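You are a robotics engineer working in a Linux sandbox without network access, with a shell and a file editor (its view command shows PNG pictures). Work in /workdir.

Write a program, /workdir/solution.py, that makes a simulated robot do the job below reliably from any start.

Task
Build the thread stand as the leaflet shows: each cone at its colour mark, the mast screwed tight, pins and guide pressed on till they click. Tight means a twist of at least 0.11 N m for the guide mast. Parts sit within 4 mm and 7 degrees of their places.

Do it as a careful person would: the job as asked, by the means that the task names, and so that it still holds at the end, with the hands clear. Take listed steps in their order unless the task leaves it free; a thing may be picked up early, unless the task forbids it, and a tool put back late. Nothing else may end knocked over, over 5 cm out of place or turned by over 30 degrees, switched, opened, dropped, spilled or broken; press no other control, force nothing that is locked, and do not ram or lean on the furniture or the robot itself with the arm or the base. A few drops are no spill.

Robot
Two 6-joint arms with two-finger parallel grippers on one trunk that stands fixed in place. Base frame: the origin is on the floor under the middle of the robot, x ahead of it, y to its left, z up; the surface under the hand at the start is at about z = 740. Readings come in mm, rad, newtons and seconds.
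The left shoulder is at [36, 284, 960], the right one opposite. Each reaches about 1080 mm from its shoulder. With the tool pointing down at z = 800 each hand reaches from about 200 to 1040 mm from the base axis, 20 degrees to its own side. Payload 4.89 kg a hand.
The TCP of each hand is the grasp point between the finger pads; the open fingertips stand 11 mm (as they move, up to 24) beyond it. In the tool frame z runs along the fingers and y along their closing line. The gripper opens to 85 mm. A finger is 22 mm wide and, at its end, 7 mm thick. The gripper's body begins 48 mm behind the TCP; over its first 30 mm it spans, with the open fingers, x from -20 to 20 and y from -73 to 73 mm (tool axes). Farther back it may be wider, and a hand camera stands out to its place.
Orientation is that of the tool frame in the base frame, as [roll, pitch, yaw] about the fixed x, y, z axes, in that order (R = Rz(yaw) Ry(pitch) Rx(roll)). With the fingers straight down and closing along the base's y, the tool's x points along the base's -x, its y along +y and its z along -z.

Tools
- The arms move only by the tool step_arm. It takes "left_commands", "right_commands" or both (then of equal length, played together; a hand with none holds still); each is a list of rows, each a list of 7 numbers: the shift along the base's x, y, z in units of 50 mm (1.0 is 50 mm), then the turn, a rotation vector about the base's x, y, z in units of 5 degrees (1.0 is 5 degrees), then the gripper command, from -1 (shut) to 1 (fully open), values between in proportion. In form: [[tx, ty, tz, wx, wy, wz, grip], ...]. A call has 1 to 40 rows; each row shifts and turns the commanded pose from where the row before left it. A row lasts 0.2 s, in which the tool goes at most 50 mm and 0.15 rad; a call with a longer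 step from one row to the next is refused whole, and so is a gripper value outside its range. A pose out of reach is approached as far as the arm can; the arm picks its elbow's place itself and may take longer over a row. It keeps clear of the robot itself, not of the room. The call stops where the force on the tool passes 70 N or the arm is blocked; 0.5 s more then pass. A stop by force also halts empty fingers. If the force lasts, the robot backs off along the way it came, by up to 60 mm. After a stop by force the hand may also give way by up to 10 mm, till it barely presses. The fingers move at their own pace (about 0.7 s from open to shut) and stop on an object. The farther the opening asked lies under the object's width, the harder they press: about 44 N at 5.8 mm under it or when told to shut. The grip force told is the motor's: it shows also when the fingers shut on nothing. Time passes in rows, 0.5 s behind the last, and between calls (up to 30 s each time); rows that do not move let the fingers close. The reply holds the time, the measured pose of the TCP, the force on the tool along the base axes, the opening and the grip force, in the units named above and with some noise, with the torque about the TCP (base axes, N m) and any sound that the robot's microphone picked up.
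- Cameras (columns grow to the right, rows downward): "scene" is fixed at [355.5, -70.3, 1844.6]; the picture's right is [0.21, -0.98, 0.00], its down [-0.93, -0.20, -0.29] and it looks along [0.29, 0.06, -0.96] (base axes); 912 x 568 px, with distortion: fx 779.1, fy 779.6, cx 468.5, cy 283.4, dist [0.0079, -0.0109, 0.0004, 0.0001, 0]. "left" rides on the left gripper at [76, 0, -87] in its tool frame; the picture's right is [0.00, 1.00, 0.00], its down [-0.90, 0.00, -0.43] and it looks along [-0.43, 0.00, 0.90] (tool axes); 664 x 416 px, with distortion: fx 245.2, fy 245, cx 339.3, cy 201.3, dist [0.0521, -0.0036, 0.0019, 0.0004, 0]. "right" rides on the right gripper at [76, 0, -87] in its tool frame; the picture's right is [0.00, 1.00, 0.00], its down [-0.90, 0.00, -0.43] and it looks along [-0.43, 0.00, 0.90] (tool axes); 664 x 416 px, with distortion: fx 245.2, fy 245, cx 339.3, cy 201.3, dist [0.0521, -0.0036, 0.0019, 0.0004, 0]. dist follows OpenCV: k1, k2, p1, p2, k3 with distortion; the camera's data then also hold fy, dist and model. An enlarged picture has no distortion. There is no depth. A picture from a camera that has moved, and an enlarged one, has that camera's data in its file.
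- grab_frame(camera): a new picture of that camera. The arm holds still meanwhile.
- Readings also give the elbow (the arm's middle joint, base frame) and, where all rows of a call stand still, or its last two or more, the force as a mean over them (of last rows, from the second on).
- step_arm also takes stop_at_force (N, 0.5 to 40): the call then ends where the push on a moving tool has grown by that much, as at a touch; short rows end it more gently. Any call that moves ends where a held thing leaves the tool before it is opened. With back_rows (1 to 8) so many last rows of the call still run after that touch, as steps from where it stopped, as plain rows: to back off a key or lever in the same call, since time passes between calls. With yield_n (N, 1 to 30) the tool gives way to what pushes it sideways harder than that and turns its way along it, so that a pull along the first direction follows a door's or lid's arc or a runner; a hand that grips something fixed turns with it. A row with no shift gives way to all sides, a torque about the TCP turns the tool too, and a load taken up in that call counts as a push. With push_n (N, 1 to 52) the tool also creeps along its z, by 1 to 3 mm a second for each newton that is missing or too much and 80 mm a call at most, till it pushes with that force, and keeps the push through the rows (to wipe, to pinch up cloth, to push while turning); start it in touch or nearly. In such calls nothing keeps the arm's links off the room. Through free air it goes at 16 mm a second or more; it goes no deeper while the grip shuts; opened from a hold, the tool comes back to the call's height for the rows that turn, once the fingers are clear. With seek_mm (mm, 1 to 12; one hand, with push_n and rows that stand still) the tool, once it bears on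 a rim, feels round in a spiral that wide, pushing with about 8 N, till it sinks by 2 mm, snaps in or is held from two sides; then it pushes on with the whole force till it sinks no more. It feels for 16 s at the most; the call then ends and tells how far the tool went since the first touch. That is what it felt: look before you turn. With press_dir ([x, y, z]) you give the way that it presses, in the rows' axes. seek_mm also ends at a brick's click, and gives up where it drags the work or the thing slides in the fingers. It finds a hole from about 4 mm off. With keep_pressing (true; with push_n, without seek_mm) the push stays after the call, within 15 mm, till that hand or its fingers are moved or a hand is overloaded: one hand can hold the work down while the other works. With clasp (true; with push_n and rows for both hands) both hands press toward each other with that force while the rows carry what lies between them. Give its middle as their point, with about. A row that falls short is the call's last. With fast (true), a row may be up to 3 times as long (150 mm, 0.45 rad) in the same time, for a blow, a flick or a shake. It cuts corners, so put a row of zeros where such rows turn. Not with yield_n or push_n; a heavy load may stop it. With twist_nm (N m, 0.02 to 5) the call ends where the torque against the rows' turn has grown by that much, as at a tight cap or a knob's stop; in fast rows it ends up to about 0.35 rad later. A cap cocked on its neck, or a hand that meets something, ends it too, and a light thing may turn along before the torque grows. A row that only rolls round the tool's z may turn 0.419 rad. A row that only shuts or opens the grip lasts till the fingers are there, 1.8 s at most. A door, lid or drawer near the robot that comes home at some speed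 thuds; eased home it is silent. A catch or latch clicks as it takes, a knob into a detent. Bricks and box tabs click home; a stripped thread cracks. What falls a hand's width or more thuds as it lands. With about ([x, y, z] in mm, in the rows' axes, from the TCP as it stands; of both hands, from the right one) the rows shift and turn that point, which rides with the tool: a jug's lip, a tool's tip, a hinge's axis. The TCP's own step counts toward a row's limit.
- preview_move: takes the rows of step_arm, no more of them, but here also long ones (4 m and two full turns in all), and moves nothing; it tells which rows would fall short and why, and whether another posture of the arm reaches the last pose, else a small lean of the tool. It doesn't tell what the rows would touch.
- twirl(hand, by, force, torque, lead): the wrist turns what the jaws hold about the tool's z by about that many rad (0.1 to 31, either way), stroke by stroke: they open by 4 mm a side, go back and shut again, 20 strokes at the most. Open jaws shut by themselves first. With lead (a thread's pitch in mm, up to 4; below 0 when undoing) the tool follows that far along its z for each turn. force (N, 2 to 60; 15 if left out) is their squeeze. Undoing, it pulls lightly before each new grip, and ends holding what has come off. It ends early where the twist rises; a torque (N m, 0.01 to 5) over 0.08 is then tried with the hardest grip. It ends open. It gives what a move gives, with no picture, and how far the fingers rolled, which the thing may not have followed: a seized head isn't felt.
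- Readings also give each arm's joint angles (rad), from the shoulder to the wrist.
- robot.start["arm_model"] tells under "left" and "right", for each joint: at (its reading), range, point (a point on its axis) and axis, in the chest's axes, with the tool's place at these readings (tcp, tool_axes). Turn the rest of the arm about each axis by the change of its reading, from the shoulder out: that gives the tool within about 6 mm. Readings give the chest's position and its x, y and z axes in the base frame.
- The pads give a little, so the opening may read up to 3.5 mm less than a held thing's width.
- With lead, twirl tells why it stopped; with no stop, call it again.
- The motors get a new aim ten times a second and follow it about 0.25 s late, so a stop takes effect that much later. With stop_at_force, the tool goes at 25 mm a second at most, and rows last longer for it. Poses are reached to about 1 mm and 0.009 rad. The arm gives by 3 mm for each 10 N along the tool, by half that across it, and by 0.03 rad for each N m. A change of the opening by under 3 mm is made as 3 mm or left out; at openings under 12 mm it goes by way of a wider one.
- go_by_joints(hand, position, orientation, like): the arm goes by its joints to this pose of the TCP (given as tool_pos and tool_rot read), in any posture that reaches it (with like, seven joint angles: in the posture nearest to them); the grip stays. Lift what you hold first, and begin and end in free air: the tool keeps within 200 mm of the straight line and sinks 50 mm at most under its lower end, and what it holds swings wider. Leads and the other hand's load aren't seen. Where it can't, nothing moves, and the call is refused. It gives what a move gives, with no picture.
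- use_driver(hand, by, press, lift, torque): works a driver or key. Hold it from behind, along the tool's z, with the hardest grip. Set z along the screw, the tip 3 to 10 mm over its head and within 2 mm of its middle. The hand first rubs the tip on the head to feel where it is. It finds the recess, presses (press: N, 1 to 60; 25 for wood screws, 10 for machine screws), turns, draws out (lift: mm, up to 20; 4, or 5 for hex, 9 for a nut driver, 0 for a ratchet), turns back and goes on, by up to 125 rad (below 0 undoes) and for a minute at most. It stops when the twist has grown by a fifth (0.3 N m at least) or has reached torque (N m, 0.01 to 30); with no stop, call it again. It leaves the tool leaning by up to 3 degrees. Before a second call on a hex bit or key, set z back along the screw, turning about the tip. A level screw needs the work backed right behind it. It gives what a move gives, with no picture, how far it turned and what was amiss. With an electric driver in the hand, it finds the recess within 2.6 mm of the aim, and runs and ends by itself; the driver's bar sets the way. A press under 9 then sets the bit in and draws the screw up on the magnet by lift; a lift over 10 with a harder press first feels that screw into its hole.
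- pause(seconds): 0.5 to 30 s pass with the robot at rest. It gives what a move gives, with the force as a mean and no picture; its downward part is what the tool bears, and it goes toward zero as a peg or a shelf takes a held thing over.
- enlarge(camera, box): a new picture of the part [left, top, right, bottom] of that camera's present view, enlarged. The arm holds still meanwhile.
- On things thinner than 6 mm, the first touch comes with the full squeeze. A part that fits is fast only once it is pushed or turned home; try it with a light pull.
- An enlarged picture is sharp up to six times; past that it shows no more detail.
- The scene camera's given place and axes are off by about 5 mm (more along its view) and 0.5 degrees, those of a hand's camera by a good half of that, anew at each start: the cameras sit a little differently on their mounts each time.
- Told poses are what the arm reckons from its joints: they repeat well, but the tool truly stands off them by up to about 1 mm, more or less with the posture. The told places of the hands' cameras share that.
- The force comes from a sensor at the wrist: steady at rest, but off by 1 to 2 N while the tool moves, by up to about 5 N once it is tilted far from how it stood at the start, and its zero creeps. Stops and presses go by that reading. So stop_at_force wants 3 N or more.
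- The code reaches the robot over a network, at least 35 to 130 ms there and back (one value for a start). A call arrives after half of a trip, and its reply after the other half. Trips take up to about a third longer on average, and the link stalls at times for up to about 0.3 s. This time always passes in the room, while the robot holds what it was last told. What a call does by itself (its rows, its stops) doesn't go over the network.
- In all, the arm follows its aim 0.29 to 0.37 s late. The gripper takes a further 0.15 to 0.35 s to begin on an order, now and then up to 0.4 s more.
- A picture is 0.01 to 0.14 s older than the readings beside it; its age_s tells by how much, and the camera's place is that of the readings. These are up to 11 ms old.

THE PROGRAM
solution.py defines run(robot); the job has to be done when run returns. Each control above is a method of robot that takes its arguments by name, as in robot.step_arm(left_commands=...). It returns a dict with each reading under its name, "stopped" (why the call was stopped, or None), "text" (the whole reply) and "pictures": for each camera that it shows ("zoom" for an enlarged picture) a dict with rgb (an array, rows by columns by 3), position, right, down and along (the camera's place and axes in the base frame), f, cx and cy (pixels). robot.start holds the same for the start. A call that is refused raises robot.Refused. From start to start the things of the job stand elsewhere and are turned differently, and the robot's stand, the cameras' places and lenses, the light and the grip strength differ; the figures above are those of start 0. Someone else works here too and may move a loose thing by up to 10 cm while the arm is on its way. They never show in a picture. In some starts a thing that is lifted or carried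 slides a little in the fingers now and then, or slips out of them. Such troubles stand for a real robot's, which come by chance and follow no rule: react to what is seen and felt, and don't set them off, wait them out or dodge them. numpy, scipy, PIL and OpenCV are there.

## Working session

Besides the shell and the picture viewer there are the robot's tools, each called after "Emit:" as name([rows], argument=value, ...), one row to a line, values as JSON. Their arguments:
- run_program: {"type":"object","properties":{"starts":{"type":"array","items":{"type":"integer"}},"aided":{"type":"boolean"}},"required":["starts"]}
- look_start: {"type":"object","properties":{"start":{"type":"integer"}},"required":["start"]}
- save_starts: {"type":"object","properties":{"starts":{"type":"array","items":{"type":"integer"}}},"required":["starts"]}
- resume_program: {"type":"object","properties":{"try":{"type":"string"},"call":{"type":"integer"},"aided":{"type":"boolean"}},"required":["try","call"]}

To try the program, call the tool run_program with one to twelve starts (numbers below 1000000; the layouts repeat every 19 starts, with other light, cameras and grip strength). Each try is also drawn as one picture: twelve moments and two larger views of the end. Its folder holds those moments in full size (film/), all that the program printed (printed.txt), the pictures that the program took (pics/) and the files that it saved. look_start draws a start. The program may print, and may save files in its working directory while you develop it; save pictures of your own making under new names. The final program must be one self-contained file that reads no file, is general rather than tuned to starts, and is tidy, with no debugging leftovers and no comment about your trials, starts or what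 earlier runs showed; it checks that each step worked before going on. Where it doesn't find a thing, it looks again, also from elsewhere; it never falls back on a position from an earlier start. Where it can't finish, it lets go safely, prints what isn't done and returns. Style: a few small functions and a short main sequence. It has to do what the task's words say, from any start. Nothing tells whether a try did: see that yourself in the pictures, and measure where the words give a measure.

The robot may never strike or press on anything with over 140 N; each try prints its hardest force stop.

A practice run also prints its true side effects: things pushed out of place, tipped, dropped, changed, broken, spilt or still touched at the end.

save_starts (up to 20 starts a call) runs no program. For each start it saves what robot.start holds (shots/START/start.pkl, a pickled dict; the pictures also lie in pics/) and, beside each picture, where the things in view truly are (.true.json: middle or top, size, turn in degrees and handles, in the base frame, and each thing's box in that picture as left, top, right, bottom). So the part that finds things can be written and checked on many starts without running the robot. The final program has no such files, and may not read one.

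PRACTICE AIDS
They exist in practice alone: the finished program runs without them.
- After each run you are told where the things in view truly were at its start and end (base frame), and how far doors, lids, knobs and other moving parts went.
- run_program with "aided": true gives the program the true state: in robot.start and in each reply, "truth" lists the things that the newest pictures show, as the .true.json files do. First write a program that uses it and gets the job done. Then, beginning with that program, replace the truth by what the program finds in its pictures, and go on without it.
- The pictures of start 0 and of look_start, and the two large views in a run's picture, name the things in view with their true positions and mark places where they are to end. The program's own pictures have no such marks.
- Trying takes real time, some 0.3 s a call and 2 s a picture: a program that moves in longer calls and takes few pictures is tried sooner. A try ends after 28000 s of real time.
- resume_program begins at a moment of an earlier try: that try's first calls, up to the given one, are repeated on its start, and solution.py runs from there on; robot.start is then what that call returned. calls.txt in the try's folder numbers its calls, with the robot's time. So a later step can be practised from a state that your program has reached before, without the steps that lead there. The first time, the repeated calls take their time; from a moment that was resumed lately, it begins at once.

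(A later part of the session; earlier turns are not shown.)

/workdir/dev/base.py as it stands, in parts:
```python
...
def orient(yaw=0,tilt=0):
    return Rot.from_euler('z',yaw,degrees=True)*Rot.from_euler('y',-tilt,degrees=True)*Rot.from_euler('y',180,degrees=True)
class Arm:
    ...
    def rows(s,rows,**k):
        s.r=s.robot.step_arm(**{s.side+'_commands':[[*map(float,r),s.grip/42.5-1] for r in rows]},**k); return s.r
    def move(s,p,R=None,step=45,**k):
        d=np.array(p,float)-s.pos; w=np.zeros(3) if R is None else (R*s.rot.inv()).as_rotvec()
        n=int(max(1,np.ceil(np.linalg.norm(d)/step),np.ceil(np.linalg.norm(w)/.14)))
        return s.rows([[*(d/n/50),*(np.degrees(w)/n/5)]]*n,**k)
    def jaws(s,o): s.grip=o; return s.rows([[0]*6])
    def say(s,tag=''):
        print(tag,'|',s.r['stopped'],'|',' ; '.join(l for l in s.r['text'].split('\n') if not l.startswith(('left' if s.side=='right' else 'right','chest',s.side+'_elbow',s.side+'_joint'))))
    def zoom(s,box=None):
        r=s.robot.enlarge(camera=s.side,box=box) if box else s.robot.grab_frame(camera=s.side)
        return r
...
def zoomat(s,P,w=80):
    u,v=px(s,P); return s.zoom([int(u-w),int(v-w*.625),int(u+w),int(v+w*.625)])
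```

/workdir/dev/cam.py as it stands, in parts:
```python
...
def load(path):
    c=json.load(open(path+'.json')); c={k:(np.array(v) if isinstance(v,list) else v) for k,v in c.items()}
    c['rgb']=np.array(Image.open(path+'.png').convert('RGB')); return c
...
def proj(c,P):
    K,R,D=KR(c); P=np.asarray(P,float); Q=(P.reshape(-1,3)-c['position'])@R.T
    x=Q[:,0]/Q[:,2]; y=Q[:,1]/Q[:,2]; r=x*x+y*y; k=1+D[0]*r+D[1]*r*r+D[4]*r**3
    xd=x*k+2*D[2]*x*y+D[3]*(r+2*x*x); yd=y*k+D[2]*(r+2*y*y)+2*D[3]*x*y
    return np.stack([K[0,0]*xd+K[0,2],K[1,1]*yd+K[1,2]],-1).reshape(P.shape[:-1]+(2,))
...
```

View /workdir/view/m.png

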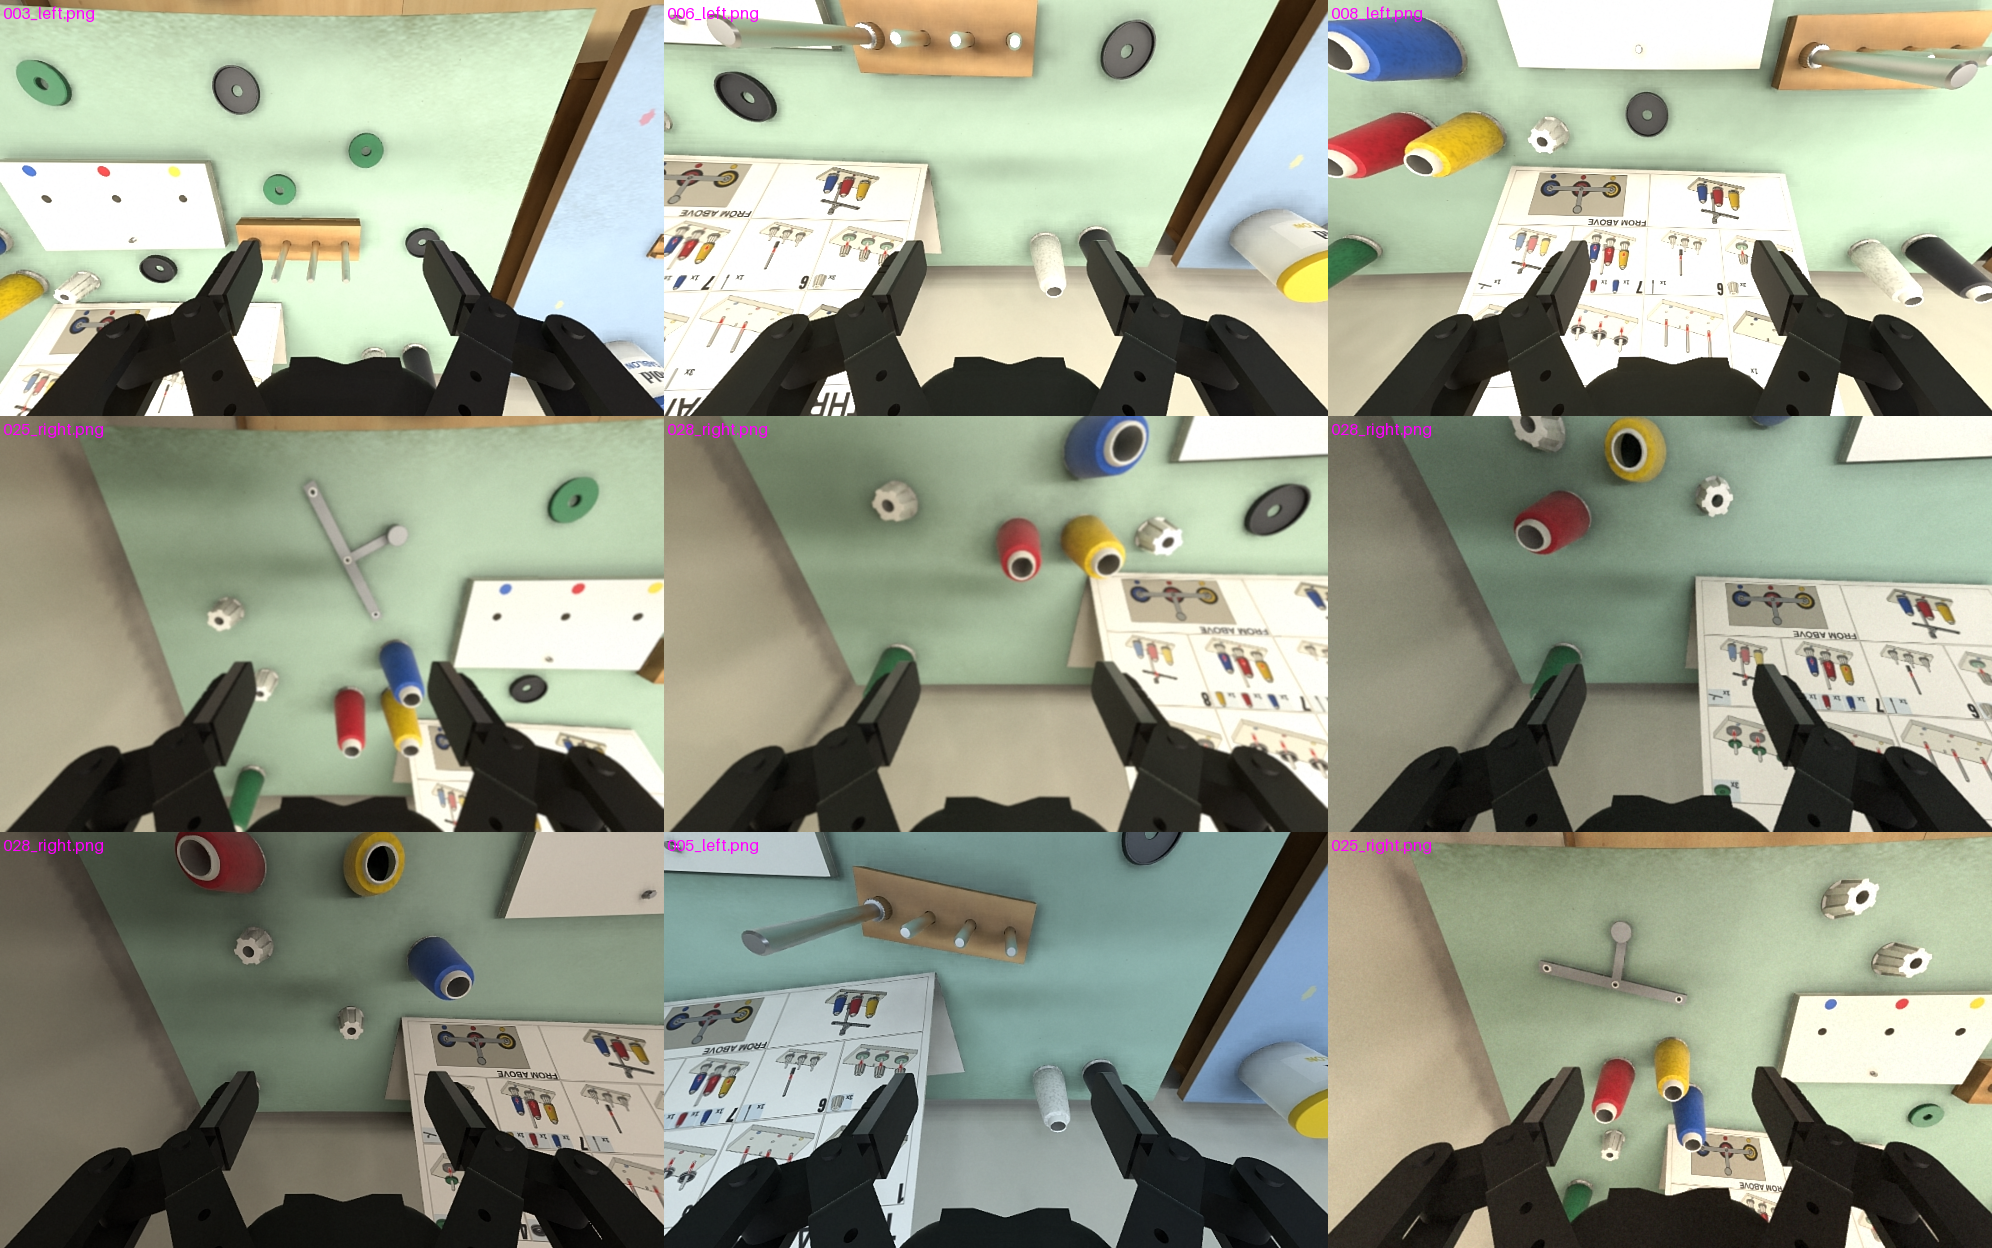

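```bash
cd /workdir; cat > dev/data.py <<'E'
import sys,glob,re; sys.path.insert(0,'/workdir/dev')
from cam import *
MID={0:(655,-85),1:(755,-35),2:(655,-135),3:(655,65),4:(705,-85),5:(605,15),6:(655,15),7:(655,-85),8:(705,-85),9:(705,-135),10:(705,15),11:(705,-85),12:(805,65),13:(705,-135),14:(705,-85),15:(705,15),16:(655,-85),17:(705,15),18:(705,-85)}
def truth(s):
    T={}
    for c in ('scene','left','right'):
        for t in json.load(open(f'/workdir/shots/{s%19}/pics/000_{c}.true.json'))['things']: T[(t['name'],tuple(t['centre']))]=t
    return list(T.values())
def pics(run,pat='*'):
    return [(f.split('/')[-1][:-4],load(f[:-4])) for f in sorted(glob.glob(f'/workdir/runs/{run}/pics/{pat}.png'))]
E
cat > dev/a5.py <<'E'
from data import *
from collections import defaultdict
S=defaultdict(list)
G={4:(598,-478),8:(561,-291),9:(590,-433),12:(727,-255)}
for s in [0,1,2,3,4,5,6,7,8,9,10,12]:
    m=np.array(MID[s]); T=truth(s)
    for n,c in pics(f'006_start{s}'):
        if 'scene' in n: continue
        lg=np.log(cv2.GaussianBlur(c['rgb'].astype(np.float32),(0,0),.8)+8)
        def at(P):
            uv=proj(c,P); ok=(uv[:,0]>3)&(uv[:,0]<660)&(uv[:,1]>3)&(uv[:,1]<225)&((P-c['position'])@c['along']>50)
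            return lg[uv[ok,1].round().astype(int),uv[ok,0].round().astype(int)]
        X,Y=np.meshgrid(np.arange(-220,200,6),np.arange(-600,600,6)); P=np.c_[X.ravel()+m[0],Y.ravel()+m[1],0*X.ravel()+740]
        v=at(P); gr=v[:,1]-(v[:,0]+v[:,2])/2; v=v[(gr>.06)&(gr<.35)]
        if len(v)<100: continue
        ref=np.median(v,0); S['TABLEREF'].append([ref[0]-ref[1],ref[2]-ref[1],ref[1]])
        def add(k,p,r):
            a=np.arange(12)*np.pi/6; v=at(np.array(p,float)+r*np.c_[np.cos(a),np.sin(a),0*a])
            if len(v)==12: d=np.median(v-ref,0); S[k].append([d[0]-d[1],d[2]-d[1],d[1]])
        for d in (v-ref)[::40]: S['table'].append([d[0]-d[1],d[2]-d[1],d[1]])
        for t in T:
            x,y,z=t['centre']; k=t['name']
            if 'dish' in k: add(k,[x,y,744],17)
            if 'pad' in k: add(k,[x,y,748],16)
            if 'holder' in k: add(k,[x,y,780],11); add('holder hole',[x,y,780],2)
            if 'thread cone' in k:
                if np.hypot(x-c['position'][0],y-c['position'][1])>130: add(k,[x,y,785],3)
                add('neck',[x,y,850],13); add('cone hole',[x,y,850],4)
            if 'pin' in k: add('wood',[x,y,766],18)
        add('plate',[*m+[30,45],761],10)
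        for k,dy in(('ydot',95),('rdot',0),('bdot',-95)): add(k,[*m+[-43,dy],761],2); add('hole',[*m+[0,dy],761],1)
        if s in G: add('guide',[*G[s],748],1)
for k,v in S.items():
    print('%-20s %4d'%(k,len(v)),*[np.percentile(np.array(v)[:,i],[1,8,50,92,99]) for i in range(3)])
E
cd dev; python3 a5.py
```

```text
TABLEREF              216 [-0.22 -0.16 -0.11 -0.06 -0.03] [-0.21 -0.18 -0.15 -0.1  -0.04] [4.8  4.92 5.12 5.37 5.48]
table                16683 [-0.06 -0.02 -0.    0.02  0.34] [-0.29 -0.03  0.    0.02  0.05] [-0.69 -0.25 -0.    0.16  0.27]
spool dish            181 [0.08 0.11 0.13 0.14 0.15] [0.1  0.11 0.13 0.14 0.15] [-1.1  -1.   -0.79 -0.59 -0.54]
yellow thread cone     25 [0.24 0.27 0.3  0.32 0.33] [-1.58 -1.52 -1.36 -1.13 -1.04] [-0.3  -0.19 -0.09  0.03  0.07]
felt pad              181 [-0.43 -0.41 -0.38 -0.28 -0.21] [-0.21 -0.2  -0.18 -0.14 -0.1 ] [-0.47 -0.42 -0.32 -0.16 -0.06]
plate                 112 [0.06 0.11 0.14 0.16 0.17] [0.04 0.04 0.06 0.12 0.17] [-0.02  0.02  0.22  0.43  0.49]
ydot                   91 [0.1  0.18 0.29 0.31 0.31] [-1.11 -1.01 -0.82 -0.57 -0.2 ] [-0.09 -0.05  0.14  0.27  0.36]
hole                  368 [0.09 0.13 0.15 0.17 0.19] [-0.03 -0.    0.04  0.08  0.14] [-1.6  -1.02 -0.64 -0.17  0.16]
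rdot                  119 [0.17 0.89 1.03 1.17 1.23] [0.12 0.14 0.18 0.21 0.23] [-1.14 -1.09 -0.84 -0.62  0.06]
bdot                   93 [-0.31 -0.24 -0.17 -0.08  0.03] [0.33 0.53 0.62 0.67 0.7 ] [-0.96 -0.89 -0.46 -0.27 -0.11]
cone holder           149 [0.03 0.07 0.14 0.16 0.16] [0.01 0.05 0.07 0.12 0.17] [0.01 0.11 0.29 0.41 0.52]
holder hole           164 [0.04 0.09 0.15 0.18 0.2 ] [-0.04 -0.02  0.03  0.07  0.13] [-1.2  -0.99 -0.72 -0.05  0.31]
neck                   55 [-0.09 -0.02  0.09  0.33  0.76] [-0.65 -0.11  0.03  0.18  0.41] [-0.91 -0.54 -0.03  0.18  0.27]
cone hole              63 [0.01 0.08 0.15 0.21 0.25] [-0.11 -0.03  0.05  0.1   0.14] [-2.63 -1.28 -0.89 -0.64 -0.4 ]
red thread cone        20 [1.06 1.09 1.32 1.41 1.43] [0.15 0.17 0.24 0.3  0.3 ] [-1.6  -1.56 -1.37 -1.15 -1.1 ]
wood                  111 [0.15 0.21 0.34 0.39 0.39] [-0.3  -0.29 -0.22 -0.11 -0.02] [-0.43 -0.4  -0.3  -0.07 -0.01]
blue thread cone       47 [-0.47 -0.44 -0.33 -0.21 -0.19] [0.6  0.63 0.69 0.72 0.73] [-0.97 -0.9  -0.76 -0.64 -0.58]
guide                  22 [0.04 0.1  0.12 0.13 0.14] [0.04 0.08 0.11 0.13 0.13] [-0.42 -0.28 -0.18  0.02  0.12]
```

```bash
cd /workdir; cat > dev/e5.py <<'E'
def probe(A,h,z0,name):
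    c=np.array(h[:2]); 
    for ax in (0,1):
        got=[]
        for d in (-2.4,-1.8,-1.2,-.6,0,.6,1.2,1.8,2.4):
            p=c.copy(); p[ax]+=d
            A.move([*p,z0+2.5]); A.move([*p,z0-3],step=2,stop_at_force=3); q=A.pos; free=A.r['stopped'] is None
            print(name,ax,q[:2]-h[:2],round(q[2],1),'FREE' if free else 'x'); A.move([*q[:2],z0+2.5])
            if free: got.append(q[ax])
        if got: c[ax]=(max(got)+min(got))/2
    return c
def run(robot):
    L=Arm(robot,'left'); R=Arm(robot,'right')
    R.move([560,-480,1100],orient(0,0))
    h=np.array([654.6,-85.,761]); L.grip=40
    p=[810,182]; O=orient(-90,0)
    L.move([*p,1000],O); L.move([*p,843],O); L.jaws(0); L.move([*p,1060]); L.move([*h[:2],1060],orient(0,0)); L.move([*h[:2],870])
    for d in [(.2,0,0)]*12+[(0,.2,0)]*12:
        L.rows([[*(np.array(d)/50),0,0,0]]); print(d,L.pos,L.r['left_tool_rot'],L.r['left_joint angles'])
    for w in [(0,.001,0)]*6+[(.001,0,0)]*6:
        L.rows([[0,0,0,*(np.degrees(w)/5)]],about=[0,0,242]); print(w,L.pos,L.r['left_tool_rot'],L.r['left_joint angles'])
    L.move([h[0]+2,h[1],865],orient(0,0)); L.move([h[0]+2,h[1],835],step=5,stop_at_force=4); L.say('touch')
    L.rows([[0]*6]*3,push_n=35,seek_mm=4); L.say('seek'); L.jaws(40); L.move([*h[:2],900]); zoomat(L,[*h[:2],851],60); L.move([*h[:2],1000])
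    O=orient(0,0)
    for name,p,z,o,g in (('dish',[577,143],762,75,0),('pad',[560,271],762.5,70,45)):
        L.grip=o; L.move([*p,1000],O); L.move([*p,z],O); L.jaws(g); L.say('grip')
        L.move([*p,880]); L.move([*h[:2],880],O); zoomat(L,[*h[:2],858],100)
        c=probe(L,h,851.5+z-740,name); zoomat(L,[*h[:2],858],100)
        L.move([c[0]+1.5,c[1]+1.5,878]); L.move([c[0]+1.5,c[1]+1.5,865],step=3,stop_at_force=3); L.say('touch')
        L.rows([[0]*6]*3,push_n=8,seek_mm=3); L.say('seek'); truth(L.zoom(),name)
        L.move([*L.pos[:2],806],step=10,stop_at_force=4); L.say('on'); L.jaws(o); L.move([*h[:2],900]); truth(L.zoom(),name); L.move([560,h[1],1000])
    L.move([560,350,1050])
    p=[634,-332]; R.grip=65
    R.move([*p,1000],O); R.move([*p,780],O); R.jaws(0); R.say('grip')
    R.move([*p,900]); R.move([*h[:2],900]); zoomat(R,[*h[:2],880],100); c=probe(R,h,891.5,'holder'); truth(R.zoom(),'holder')
    R.move([c[0]+1.5,c[1]+1.5,896]); R.move([c[0]+1.5,c[1]+1.5,880],step=3,stop_at_force=3); R.say('touch')
    R.rows([[0]*6]*3,push_n=8,seek_mm=3); R.say('seek'); truth(R.zoom(),'holder')
    R.move([*R.pos[:2],806],step=10,stop_at_force=4); R.say('on'); R.jaws(65); R.move([*h[:2],900]); truth(R.zoom(),'holder'); R.move([*h[:2],1000])
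    p=[744,-380]; R.grip=70
    R.move([*p,1000],O); R.move([*p,838],O); R.jaws(0); R.move([*p,980]); R.move([*h[:2],980]); R.zoom()
    R.move([*h[:2],850],step=10,stop_at_force=4); R.say('on'); R.jaws(70); R.move([*h[:2],950]); truth(R.zoom(),'red'); R.move([*h[:2],1020])
E
cat dev/base.py dev/e5.py > solution.py
```

```text
(no output)
```

Emit:
run_program(starts=[0], aided=true)

```text
start 0: the program ran to its end; ended at 333 s after 272 calls; force stops 0; side effects: none; picture: runs/007_start0/film.png
truly, at the start (base frame, mm): spool dish middle [577.0, 143.0, 745.0], turned -148.0 degrees; felt pad middle [806.0, -91.0, 744.0], turned 76.0 degrees; cone holder middle [634.0, -332.0, 760.0], turned -92.0 degrees; yellow thread cone middle [730.0, -286.0, 795.0], turned -30.0 degrees; spool dish middle [519.0, 32.0, 745.0], turned -31.0 degrees; felt pad middle [560.0, 271.0, 744.0], turned -52.0 degrees; cone holder middle [776.0, -545.0, 760.0], turned -90.0 degrees; red thread cone middle [744.0, -380.0, 795.0], turned -16.0 degrees; spool dish middle [856.0, 284.0, 745.0], turned -34.0 degrees; felt pad middle [729.0, 307.0, 744.0], turned -164.0 degrees; cone holder middle [881.0, -425.0, 760.0], turned 4.0 degrees; blue thread cone middle [822.0, -240.0, 795.0], turned 87.0 degrees; spool pin middle [810.0, 182.0, 798.0], turned -89.0 degrees; spool pin middle [811.0, 134.0, 798.0], turned -89.0 degrees; spool pin middle [812.0, 86.0, 798.0], turned -89.0 degrees; guide mast middle [813.0, 32.0, 841.0], turned -89.0 degrees
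truly, at the end (base frame, mm): spool dish middle [655.0, -84.0, 766.0], turned -145.0 degrees; felt pad middle [806.0, -91.0, 744.0], turned 76.0 degrees; cone holder middle [656.0, -84.0, 793.0], turned -94.0 degrees; yellow thread cone middle [730.0, -286.0, 795.0], turned -30.0 degrees; spool dish middle [519.0, 32.0, 745.0], turned -31.0 degrees; felt pad middle [656.0, -84.0, 769.0], turned -55.0 degrees; cone holder middle [776.0, -545.0, 760.0], turned -90.0 degrees; red thread cone middle [654.0, -85.0, 828.0], turned -16.0 degrees; spool dish middle [856.0, 284.0, 745.0], turned -34.0 degrees; felt pad middle [729.0, 307.0, 744.0], turned -164.0 degrees; cone holder middle [881.0, -425.0, 760.0], turned 4.0 degrees; blue thread cone middle [822.0, -240.0, 795.0], turned 87.0 degrees; spool pin middle [656.0, -84.0, 800.0], turned 7.0 degrees; spool pin middle [811.0, 134.0, 798.0], turned -89.0 degrees; spool pin middle [812.0, 86.0, 798.0], turned -89.0 degrees; guide mast middle [813.0, 32.0, 841.0], turned -89.0 degrees
EE
pad 0 [-1.7  0.8] 871.2 FREE
pad 0 [-1.  0.] 871.3 FREE
pad 0 [-0.8  0.2] 870.9 FREE
pad 0 [0.2 0.2] 870.7 FREE
pad 0 [ 1.2 -0.3] 870.2 FREE
pad 0 [1.5 0.5] 870.6 FREE
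pad 0 [ 1.9 -0.5] 871.3 FREE
pad 0 [ 2.9 -0.3] 870.8 FREE
pad 1 [ 0.4 -2.2] 876.2 x
pad 1 [-0.6 -1.4] 872.2 FREE
pad 1 [ 0.5 -1.2] 871.6 FREE
pad 1 [ 0.3 -0.3] 871.9 FREE
pad 1 [ 0.2 -0.1] 870.7 FREE
pad 1 [0.2 0.7] 871.0 FREE
pad 1 [0.1 1. ] 871.2 FREE
pad 1 [-0.2  1.9] 871.0 FREE
pad 1 [0.6 3.3] 870.6 FREE
touch t 213.0 [656.2 -82.8 865.2] F [0.2, 0.4, 0.1] T [-0.04, 0.02, 0.04] o 45.6 2.2 |  []
seek t 217.7 [655.8 -83.6 805.3] F [-0.7, -0.5, 0.9] T [-0.04, -0.01, 0.01] o 45.1 2.2 | stopped in row 3 (left hand): the held thing left the tool []
   truth [([806.0, -91.0, 744.0], 0, 76.0), ([655.0, -83.0, 787.0], 4, -53.0), ([729.0, 307.0, 744.0], 0, -164.0)]
on t 218.7 [655.8 -83.6 805.4] F [-0.5, -0.2, 0.6] T [-0.03, -0.03, 0.02] o 45.1 2.5 |  []
   truth [([806.0, -91.0, 744.0], 0, 76.0), ([655.0, -84.0, 769.0], 0, -55.0), ([729.0, 307.0, 744.0], 0, -164.0)]
grip t 231.2 [ 634.1 -331.8  779.4] F [0.6, -0.3, 0.2] T [0.03, 0.08, 0.0] o 38.9 44.1 |  []
holder 0 [-1.8  0. ] 892.7 x
holder 0 [-2.1  0. ] 892.4 x
holder 0 [-1.8  0.1] 892.7 x
holder 0 [ 0.  -0.8] 892.8 x
holder 0 [-0.3  0.5] 892.4 x
holder 0 [ 0.2 -0.5] 892.6 x
holder 0 [ 1.2 -0.1] 892.4 x
holder 0 [2.1 0.3] 892.4 x
holder 0 [2.4 0.2] 892.4 x
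holder 1 [ 0.  -2.2] 892.2 x
holder 1 [-0.1 -1.6] 892.4 x
holder 1 [ 0.2 -1.6] 892.6 x
holder 1 [ 0.  -0.6] 892.5 x
holder 1 [-0.2  0.7] 892.5 x
holder 1 [-0.2  0.5] 892.3 x
holder 1 [0.1 0.5] 892.3 x
holder 1 [0. 2.] 892.4 x
holder 1 [0.  2.9] 892.2 x
   truth [([654.0, -82.0, 875.0], 0, -93.0), ([881.0, -425.0, 760.0], 0, 4.0)]
touch t 291.9 [656.3 -83.6 892.4] F [0.1, -0.2, 1.0] T [0.0, 0.02, 0.0] o 38.9 43.9 | stopped in row 3 (right hand): FORCE []
seek t 309.2 [658.2 -81.7 890.9] F [-0.5, 0.0, 8.8] T [0.05, 0.09, 0.01] o 38.9 43.8 | the right tool went since the first touch: [1.4, 1.7, -1.1] ['the right tool went since the first touch']
   truth [([658.0, -82.0, 871.0], 1, -94.0), ([881.0, -425.0, 760.0], 0, 4.0)]
on t 310.3 [658.2 -82.  891. ] F [0.0, -0.7, 1.4] T [-0.01, 0.02, -0.01] o 38.9 43.3 | stopped in row 1 (right hand): FORCE []
   truth [([656.0, -84.0, 793.0], 0, -94.0), ([881.0, -425.0, 760.0], 0, 4.0)]
on t 329.0 [654.5 -85.2 870.6] F [0.5, -0.4, 0.3] T [0.06, 0.07, 0.0] o 44.0 42.9 | stopped in row 12 (right hand): FORCE []
   truth [([654.0, -85.0, 828.0], 0, -16.0)]
```

```bash
cd /workdir; cut -c1-260 runs/007_start0/printed.txt | head -90
```

```text
(0.2, 0, 0) [654.5 -84.7 869.8] [3.14, -0.007, 3.14] [0.531, 0.801, 0.0, 1.145, 1.939, 1.569, 0.529]
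(0.2, 0, 0) [655.6 -84.4 869.7] [3.14, -0.007, 3.14] [0.529, 0.803, 0.0, 1.141, 1.937, 1.569, 0.529]
(0.2, 0, 0) [655.5 -84.4 869.8] [3.14, -0.007, 3.14] [0.531, 0.801, 0.0, 1.143, 1.937, 1.569, 0.529]
(0.2, 0, 0) [655.5 -84.4 869.8] [3.14, -0.007, 3.14] [0.531, 0.801, 0.0, 1.141, 1.937, 1.569, 0.529]
(0.2, 0, 0) [655.5 -84.4 869.8] [3.14, -0.007, 3.14] [0.531, 0.801, 0.0, 1.141, 1.937, 1.569, 0.529]
(0.2, 0, 0) [655.5 -84.4 869.8] [3.14, -0.007, 3.14] [0.531, 0.801, 0.0, 1.141, 1.937, 1.569, 0.529]
(0.2, 0, 0) [656.7 -84.3 869.6] [3.14, -0.007, 3.14] [0.529, 0.803, 0.0, 1.14, 1.936, 1.569, 0.527]
(0.2, 0, 0) [656.6 -84.3 869.6] [3.14, -0.007, 3.14] [0.529, 0.803, 0.0, 1.14, 1.936, 1.569, 0.527]
(0.2, 0, 0) [656.6 -84.3 869.6] [3.14, -0.007, 3.14] [0.529, 0.803, 0.0, 1.14, 1.936, 1.569, 0.527]
(0.2, 0, 0) [656.6 -84.3 869.6] [3.14, -0.007, 3.14] [0.529, 0.803, 0.0, 1.14, 1.936, 1.569, 0.527]
(0.2, 0, 0) [656.6 -84.3 869.6] [3.14, -0.007, 3.14] [0.529, 0.803, 0.0, 1.14, 1.936, 1.569, 0.527]
(0.2, 0, 0) [657.5 -84.1 869.6] [3.14, -0.007, 3.14] [0.527, 0.805, 0.0, 1.136, 1.936, 1.569, 0.527]
(0, 0.2, 0) [657.5 -84.1 869.7] [3.14, -0.007, 3.14] [0.529, 0.805, 0.0, 1.136, 1.936, 1.569, 0.527]
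(0, 0.2, 0) [657.5 -84.1 869.7] [3.14, -0.007, 3.14] [0.529, 0.805, 0.0, 1.136, 1.936, 1.569, 0.527]
(0, 0.2, 0) [657.5 -84.1 869.7] [3.14, -0.007, 3.14] [0.529, 0.805, 0.0, 1.136, 1.936, 1.569, 0.527]
(0, 0.2, 0) [657.5 -84.1 869.7] [3.14, -0.007, 3.14] [0.529, 0.805, 0.0, 1.136, 1.936, 1.569, 0.527]
(0, 0.2, 0) [657.3 -82.9 869.5] [3.14, -0.007, 3.14] [0.527, 0.803, 0.0, 1.14, 1.937, 1.569, 0.525]
(0, 0.2, 0) [657.2 -82.9 869.5] [3.14, -0.007, 3.14] [0.527, 0.803, 0.0, 1.14, 1.937, 1.569, 0.525]
(0, 0.2, 0) [657.2 -82.9 869.5] [3.14, -0.007, 3.14] [0.527, 0.803, 0.0, 1.14, 1.937, 1.569, 0.525]
(0, 0.2, 0) [657.2 -82.9 869.5] [3.14, -0.007, 3.14] [0.527, 0.803, 0.0, 1.14, 1.937, 1.569, 0.525]
(0, 0.2, 0) [657.2 -82.9 869.5] [3.14, -0.007, 3.14] [0.527, 0.803, 0.0, 1.14, 1.937, 1.569, 0.525]
(0, 0.2, 0) [657.2 -82.1 869.5] [3.14, -0.007, 3.14] [0.525, 0.801, 0.0, 1.143, 1.939, 1.569, 0.525]
(0, 0.2, 0) [657.2 -82.1 869.5] [3.14, -0.007, 3.14] [0.525, 0.801, 0.0, 1.143, 1.939, 1.569, 0.525]
(0, 0.2, 0) [657.1 -82.1 869.5] [3.14, -0.007, 3.14] [0.525, 0.801, 0.0, 1.143, 1.939, 1.569, 0.525]
(0, 0.001, 0) [656.2 -82.4 869.4] [3.14, -0.007, 3.14] [0.527, 0.799, 0.0, 1.147, 1.939, 1.569, 0.525]
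(0, 0.001, 0) [656.3 -82.4 869.4] [3.14, -0.007, 3.14] [0.527, 0.799, 0.0, 1.147, 1.939, 1.569, 0.525]
(0, 0.001, 0) [656.3 -82.4 869.4] [3.14, -0.007, 3.14] [0.527, 0.799, 0.0, 1.147, 1.939, 1.569, 0.525]
(0, 0.001, 0) [656.3 -82.3 869.4] [3.14, -0.007, 3.14] [0.527, 0.799, 0.0, 1.147, 1.939, 1.569, 0.525]
(0, 0.001, 0) [656.3 -82.4 869.4] [3.14, -0.007, 3.14] [0.527, 0.799, 0.0, 1.147, 1.939, 1.569, 0.525]
(0, 0.001, 0) [656.3 -82.4 869.4] [3.14, -0.007, 3.14] [0.527, 0.799, 0.0, 1.147, 1.939, 1.569, 0.525]
(0.001, 0, 0) [656.3 -82.4 869.4] [3.14, -0.007, 3.14] [0.527, 0.799, 0.0, 1.147, 1.939, 1.569, 0.525]
(0.001, 0, 0) [656.3 -82.4 869.4] [3.14, -0.007, 3.14] [0.527, 0.799, 0.0, 1.147, 1.939, 1.569, 0.525]
(0.001, 0, 0) [656.3 -82.4 869.4] [3.14, -0.007, 3.14] [0.527, 0.799, 0.0, 1.147, 1.939, 1.569, 0.525]
(0.001, 0, 0) [656.3 -82.3 869.4] [3.14, -0.007, 3.14] [0.527, 0.799, 0.0, 1.147, 1.939, 1.569, 0.525]
(0.001, 0, 0) [656.3 -82.3 869.4] [3.14, -0.007, 3.14] [0.527, 0.799, 0.0, 1.147, 1.939, 1.569, 0.525]
(0.001, 0, 0) [655.8 -79.7 870.4] [3.131, -0.009, 3.14] [0.527, 0.798, 0.0, 1.147, 1.932, 1.576, 0.525]
touch t 48.7 [656.6 -85.3 857.7] F [-0.4, 0.6, 0.3] T [-0.06, -0.06, 0.02] o 11.9 43.6 | stopped in row 4 (left hand): FORCE []
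seek t 56.1 [661.1 -85.5 848.1] F [-0.7, 0.4, 2.0] T [-0.03, -0.12, 0.03] o 11.9 44.0 | the left tool went since the first touch: [4.4, -0.1, -9.8] / stopped in row 3 (left hand): it sank and bears again, or is held from two sides ['the left tool went since th
grip t 65.8 [576.7 142.8 762. ] F [0.3, 0.1, -0.1] T [0.01, 0.04, 0.0] o 58.1 43.8 |  []
dish 0 [-2.3  0.2] 878.7 x
dish 0 [-0.9  0. ] 877.5 x
dish 0 [-1.7  0.1] 877.4 x
dish 0 [-0.2 -0.1] 877.1 x
dish 0 [-0.6  0.3] 876.7 x
dish 0 [0.5 0.4] 876.6 x
dish 0 [0.5 0.2] 876.6 x
dish 0 [2.  0.1] 876.1 x
dish 0 [2. 0.] 871.1 FREE
dish 1 [ 1.4 -2.2] 870.8 FREE
dish 1 [ 2.3 -1.9] 870.9 FREE
dish 1 [ 0.9 -1.2] 870.4 FREE
dish 1 [ 2.1 -0.3] 870.1 FREE
dish 1 [2. 0.] 869.9 FREE
dish 1 [1.7 0.6] 869.9 FREE
dish 1 [2.6 0.9] 870.7 FREE
dish 1 [2.3 2. ] 871.1 FREE
dish 1 [2.1 2.9] 870.8 FREE
touch t 127.9 [657.9 -82.9 864.8] F [-0.3, -0.4, 0.4] T [0.07, -0.04, 0.02] o 58.1 43.6 |  []
seek t 139.8 [653.3 -85.4 805.6] F [0.9, 0.3, 0.3] T [0.11, -0.08, 0.0] o 58.1 44.0 | the left tool went since the first touch: [-3.9, -1.9, -0.9] / stopped in row 3 (left hand): it sank and bears again, or is held from two sides ['the left tool went since the
   truth [([654.0, -85.0, 789.0], 2, -147.0), ([519.0, 32.0, 745.0], 0, -31.0), ([856.0, 284.0, 745.0], 0, -34.0)]
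on t 140.8 [653.4 -85.4 805.7] F [1.1, 0.4, 0.4] T [0.09, -0.05, 0.0] o 58.1 44.0 |  []
   truth [([654.0, -85.0, 766.0], 0, -145.0), ([519.0, 32.0, 745.0], 0, -31.0), ([856.0, 284.0, 745.0], 0, -34.0)]
grip t 150.6 [560.5 270.2 762.9] F [0.2, -0.2, 0.5] T [0.04, 0.04, 0.02] o 45.6 2.2 |  []
pad 0 [-2.6 -0.5] 871.1 FREE
pad 0 [-1.7  0.8] 871.2 FREE
pad 0 [-1.  0.] 871.3 FREE
pad 0 [-0.8  0.2] 870.9 FREE
pad 0 [0.2 0.2] 870.7 FREE
pad 0 [ 1.2 -0.3] 870.2 FREE
pad 0 [1.5 0.5] 870.6 FREE
pad 0 [ 1.9 -0.5] 871.3 FREE
pad 0 [ 2.9 -0.3] 870.8 FREE
pad 1 [ 0.4 -2.2] 876.2 x
pad 1 [-0.6 -1.4] 872.2 FREE
pad 1 [ 0.5 -1.2] 871.6 FREE
pad 1 [ 0.3 -0.3] 871.9 FREE
pad 1 [ 0.2 -0.1] 870.7 FREE
pad 1 [0.2 0.7] 871.0 FREE
pad 1 [0.1 1. ] 871.2 FREE
pad 1 [-0.2  1.9] 871.0 FREE
pad 1 [0.6 3.3] 870.6 FREE
touch t 213.0 [656.2 -82.8 865.2] F [0.2, 0.4, 0.1] T [-0.04, 0.02, 0.04] o 45.6 2.2 |  []
seek t 217.7 [655.8 -83.6 805.3] F [-0.7, -0.5, 0.9] T [-0.04, -0.01, 0.01] o 45.1 2.2 | stopped in row 3 (left hand): the held thing left the tool []
   truth [([806.0, -91.0, 744.0], 0, 76.0), ([655.0, -83.0, 787.0], 4, -53.0), ([729.0, 307.0, 744.0], 0, -164.0)]
on t 218.7 [655.8 -83.6 805.4] F [-0.5, -0.2, 0.6] T [-0.03, -0.03, 0.02] o 45.1 2.5 |  []
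   truth [([806.0, -91.0, 744.0], 0, 76.0), ([655.0, -84.0, 769.0], 0, -55.0), ([729.0, 307.0, 744.0], 0, -164.0)]
grip t 231.2 [ 634.1 -331.8  779.4] F [0.6, -0.3, 0.2] T [0.03, 0.08, 0.0] o 38.9 44.1 |  []
holder 0 [-1.8  0. ] 892.7 x
holder 0 [-2.1  0. ] 892.4 x
holder 0 [-1.8  0.1] 892.7 x
```

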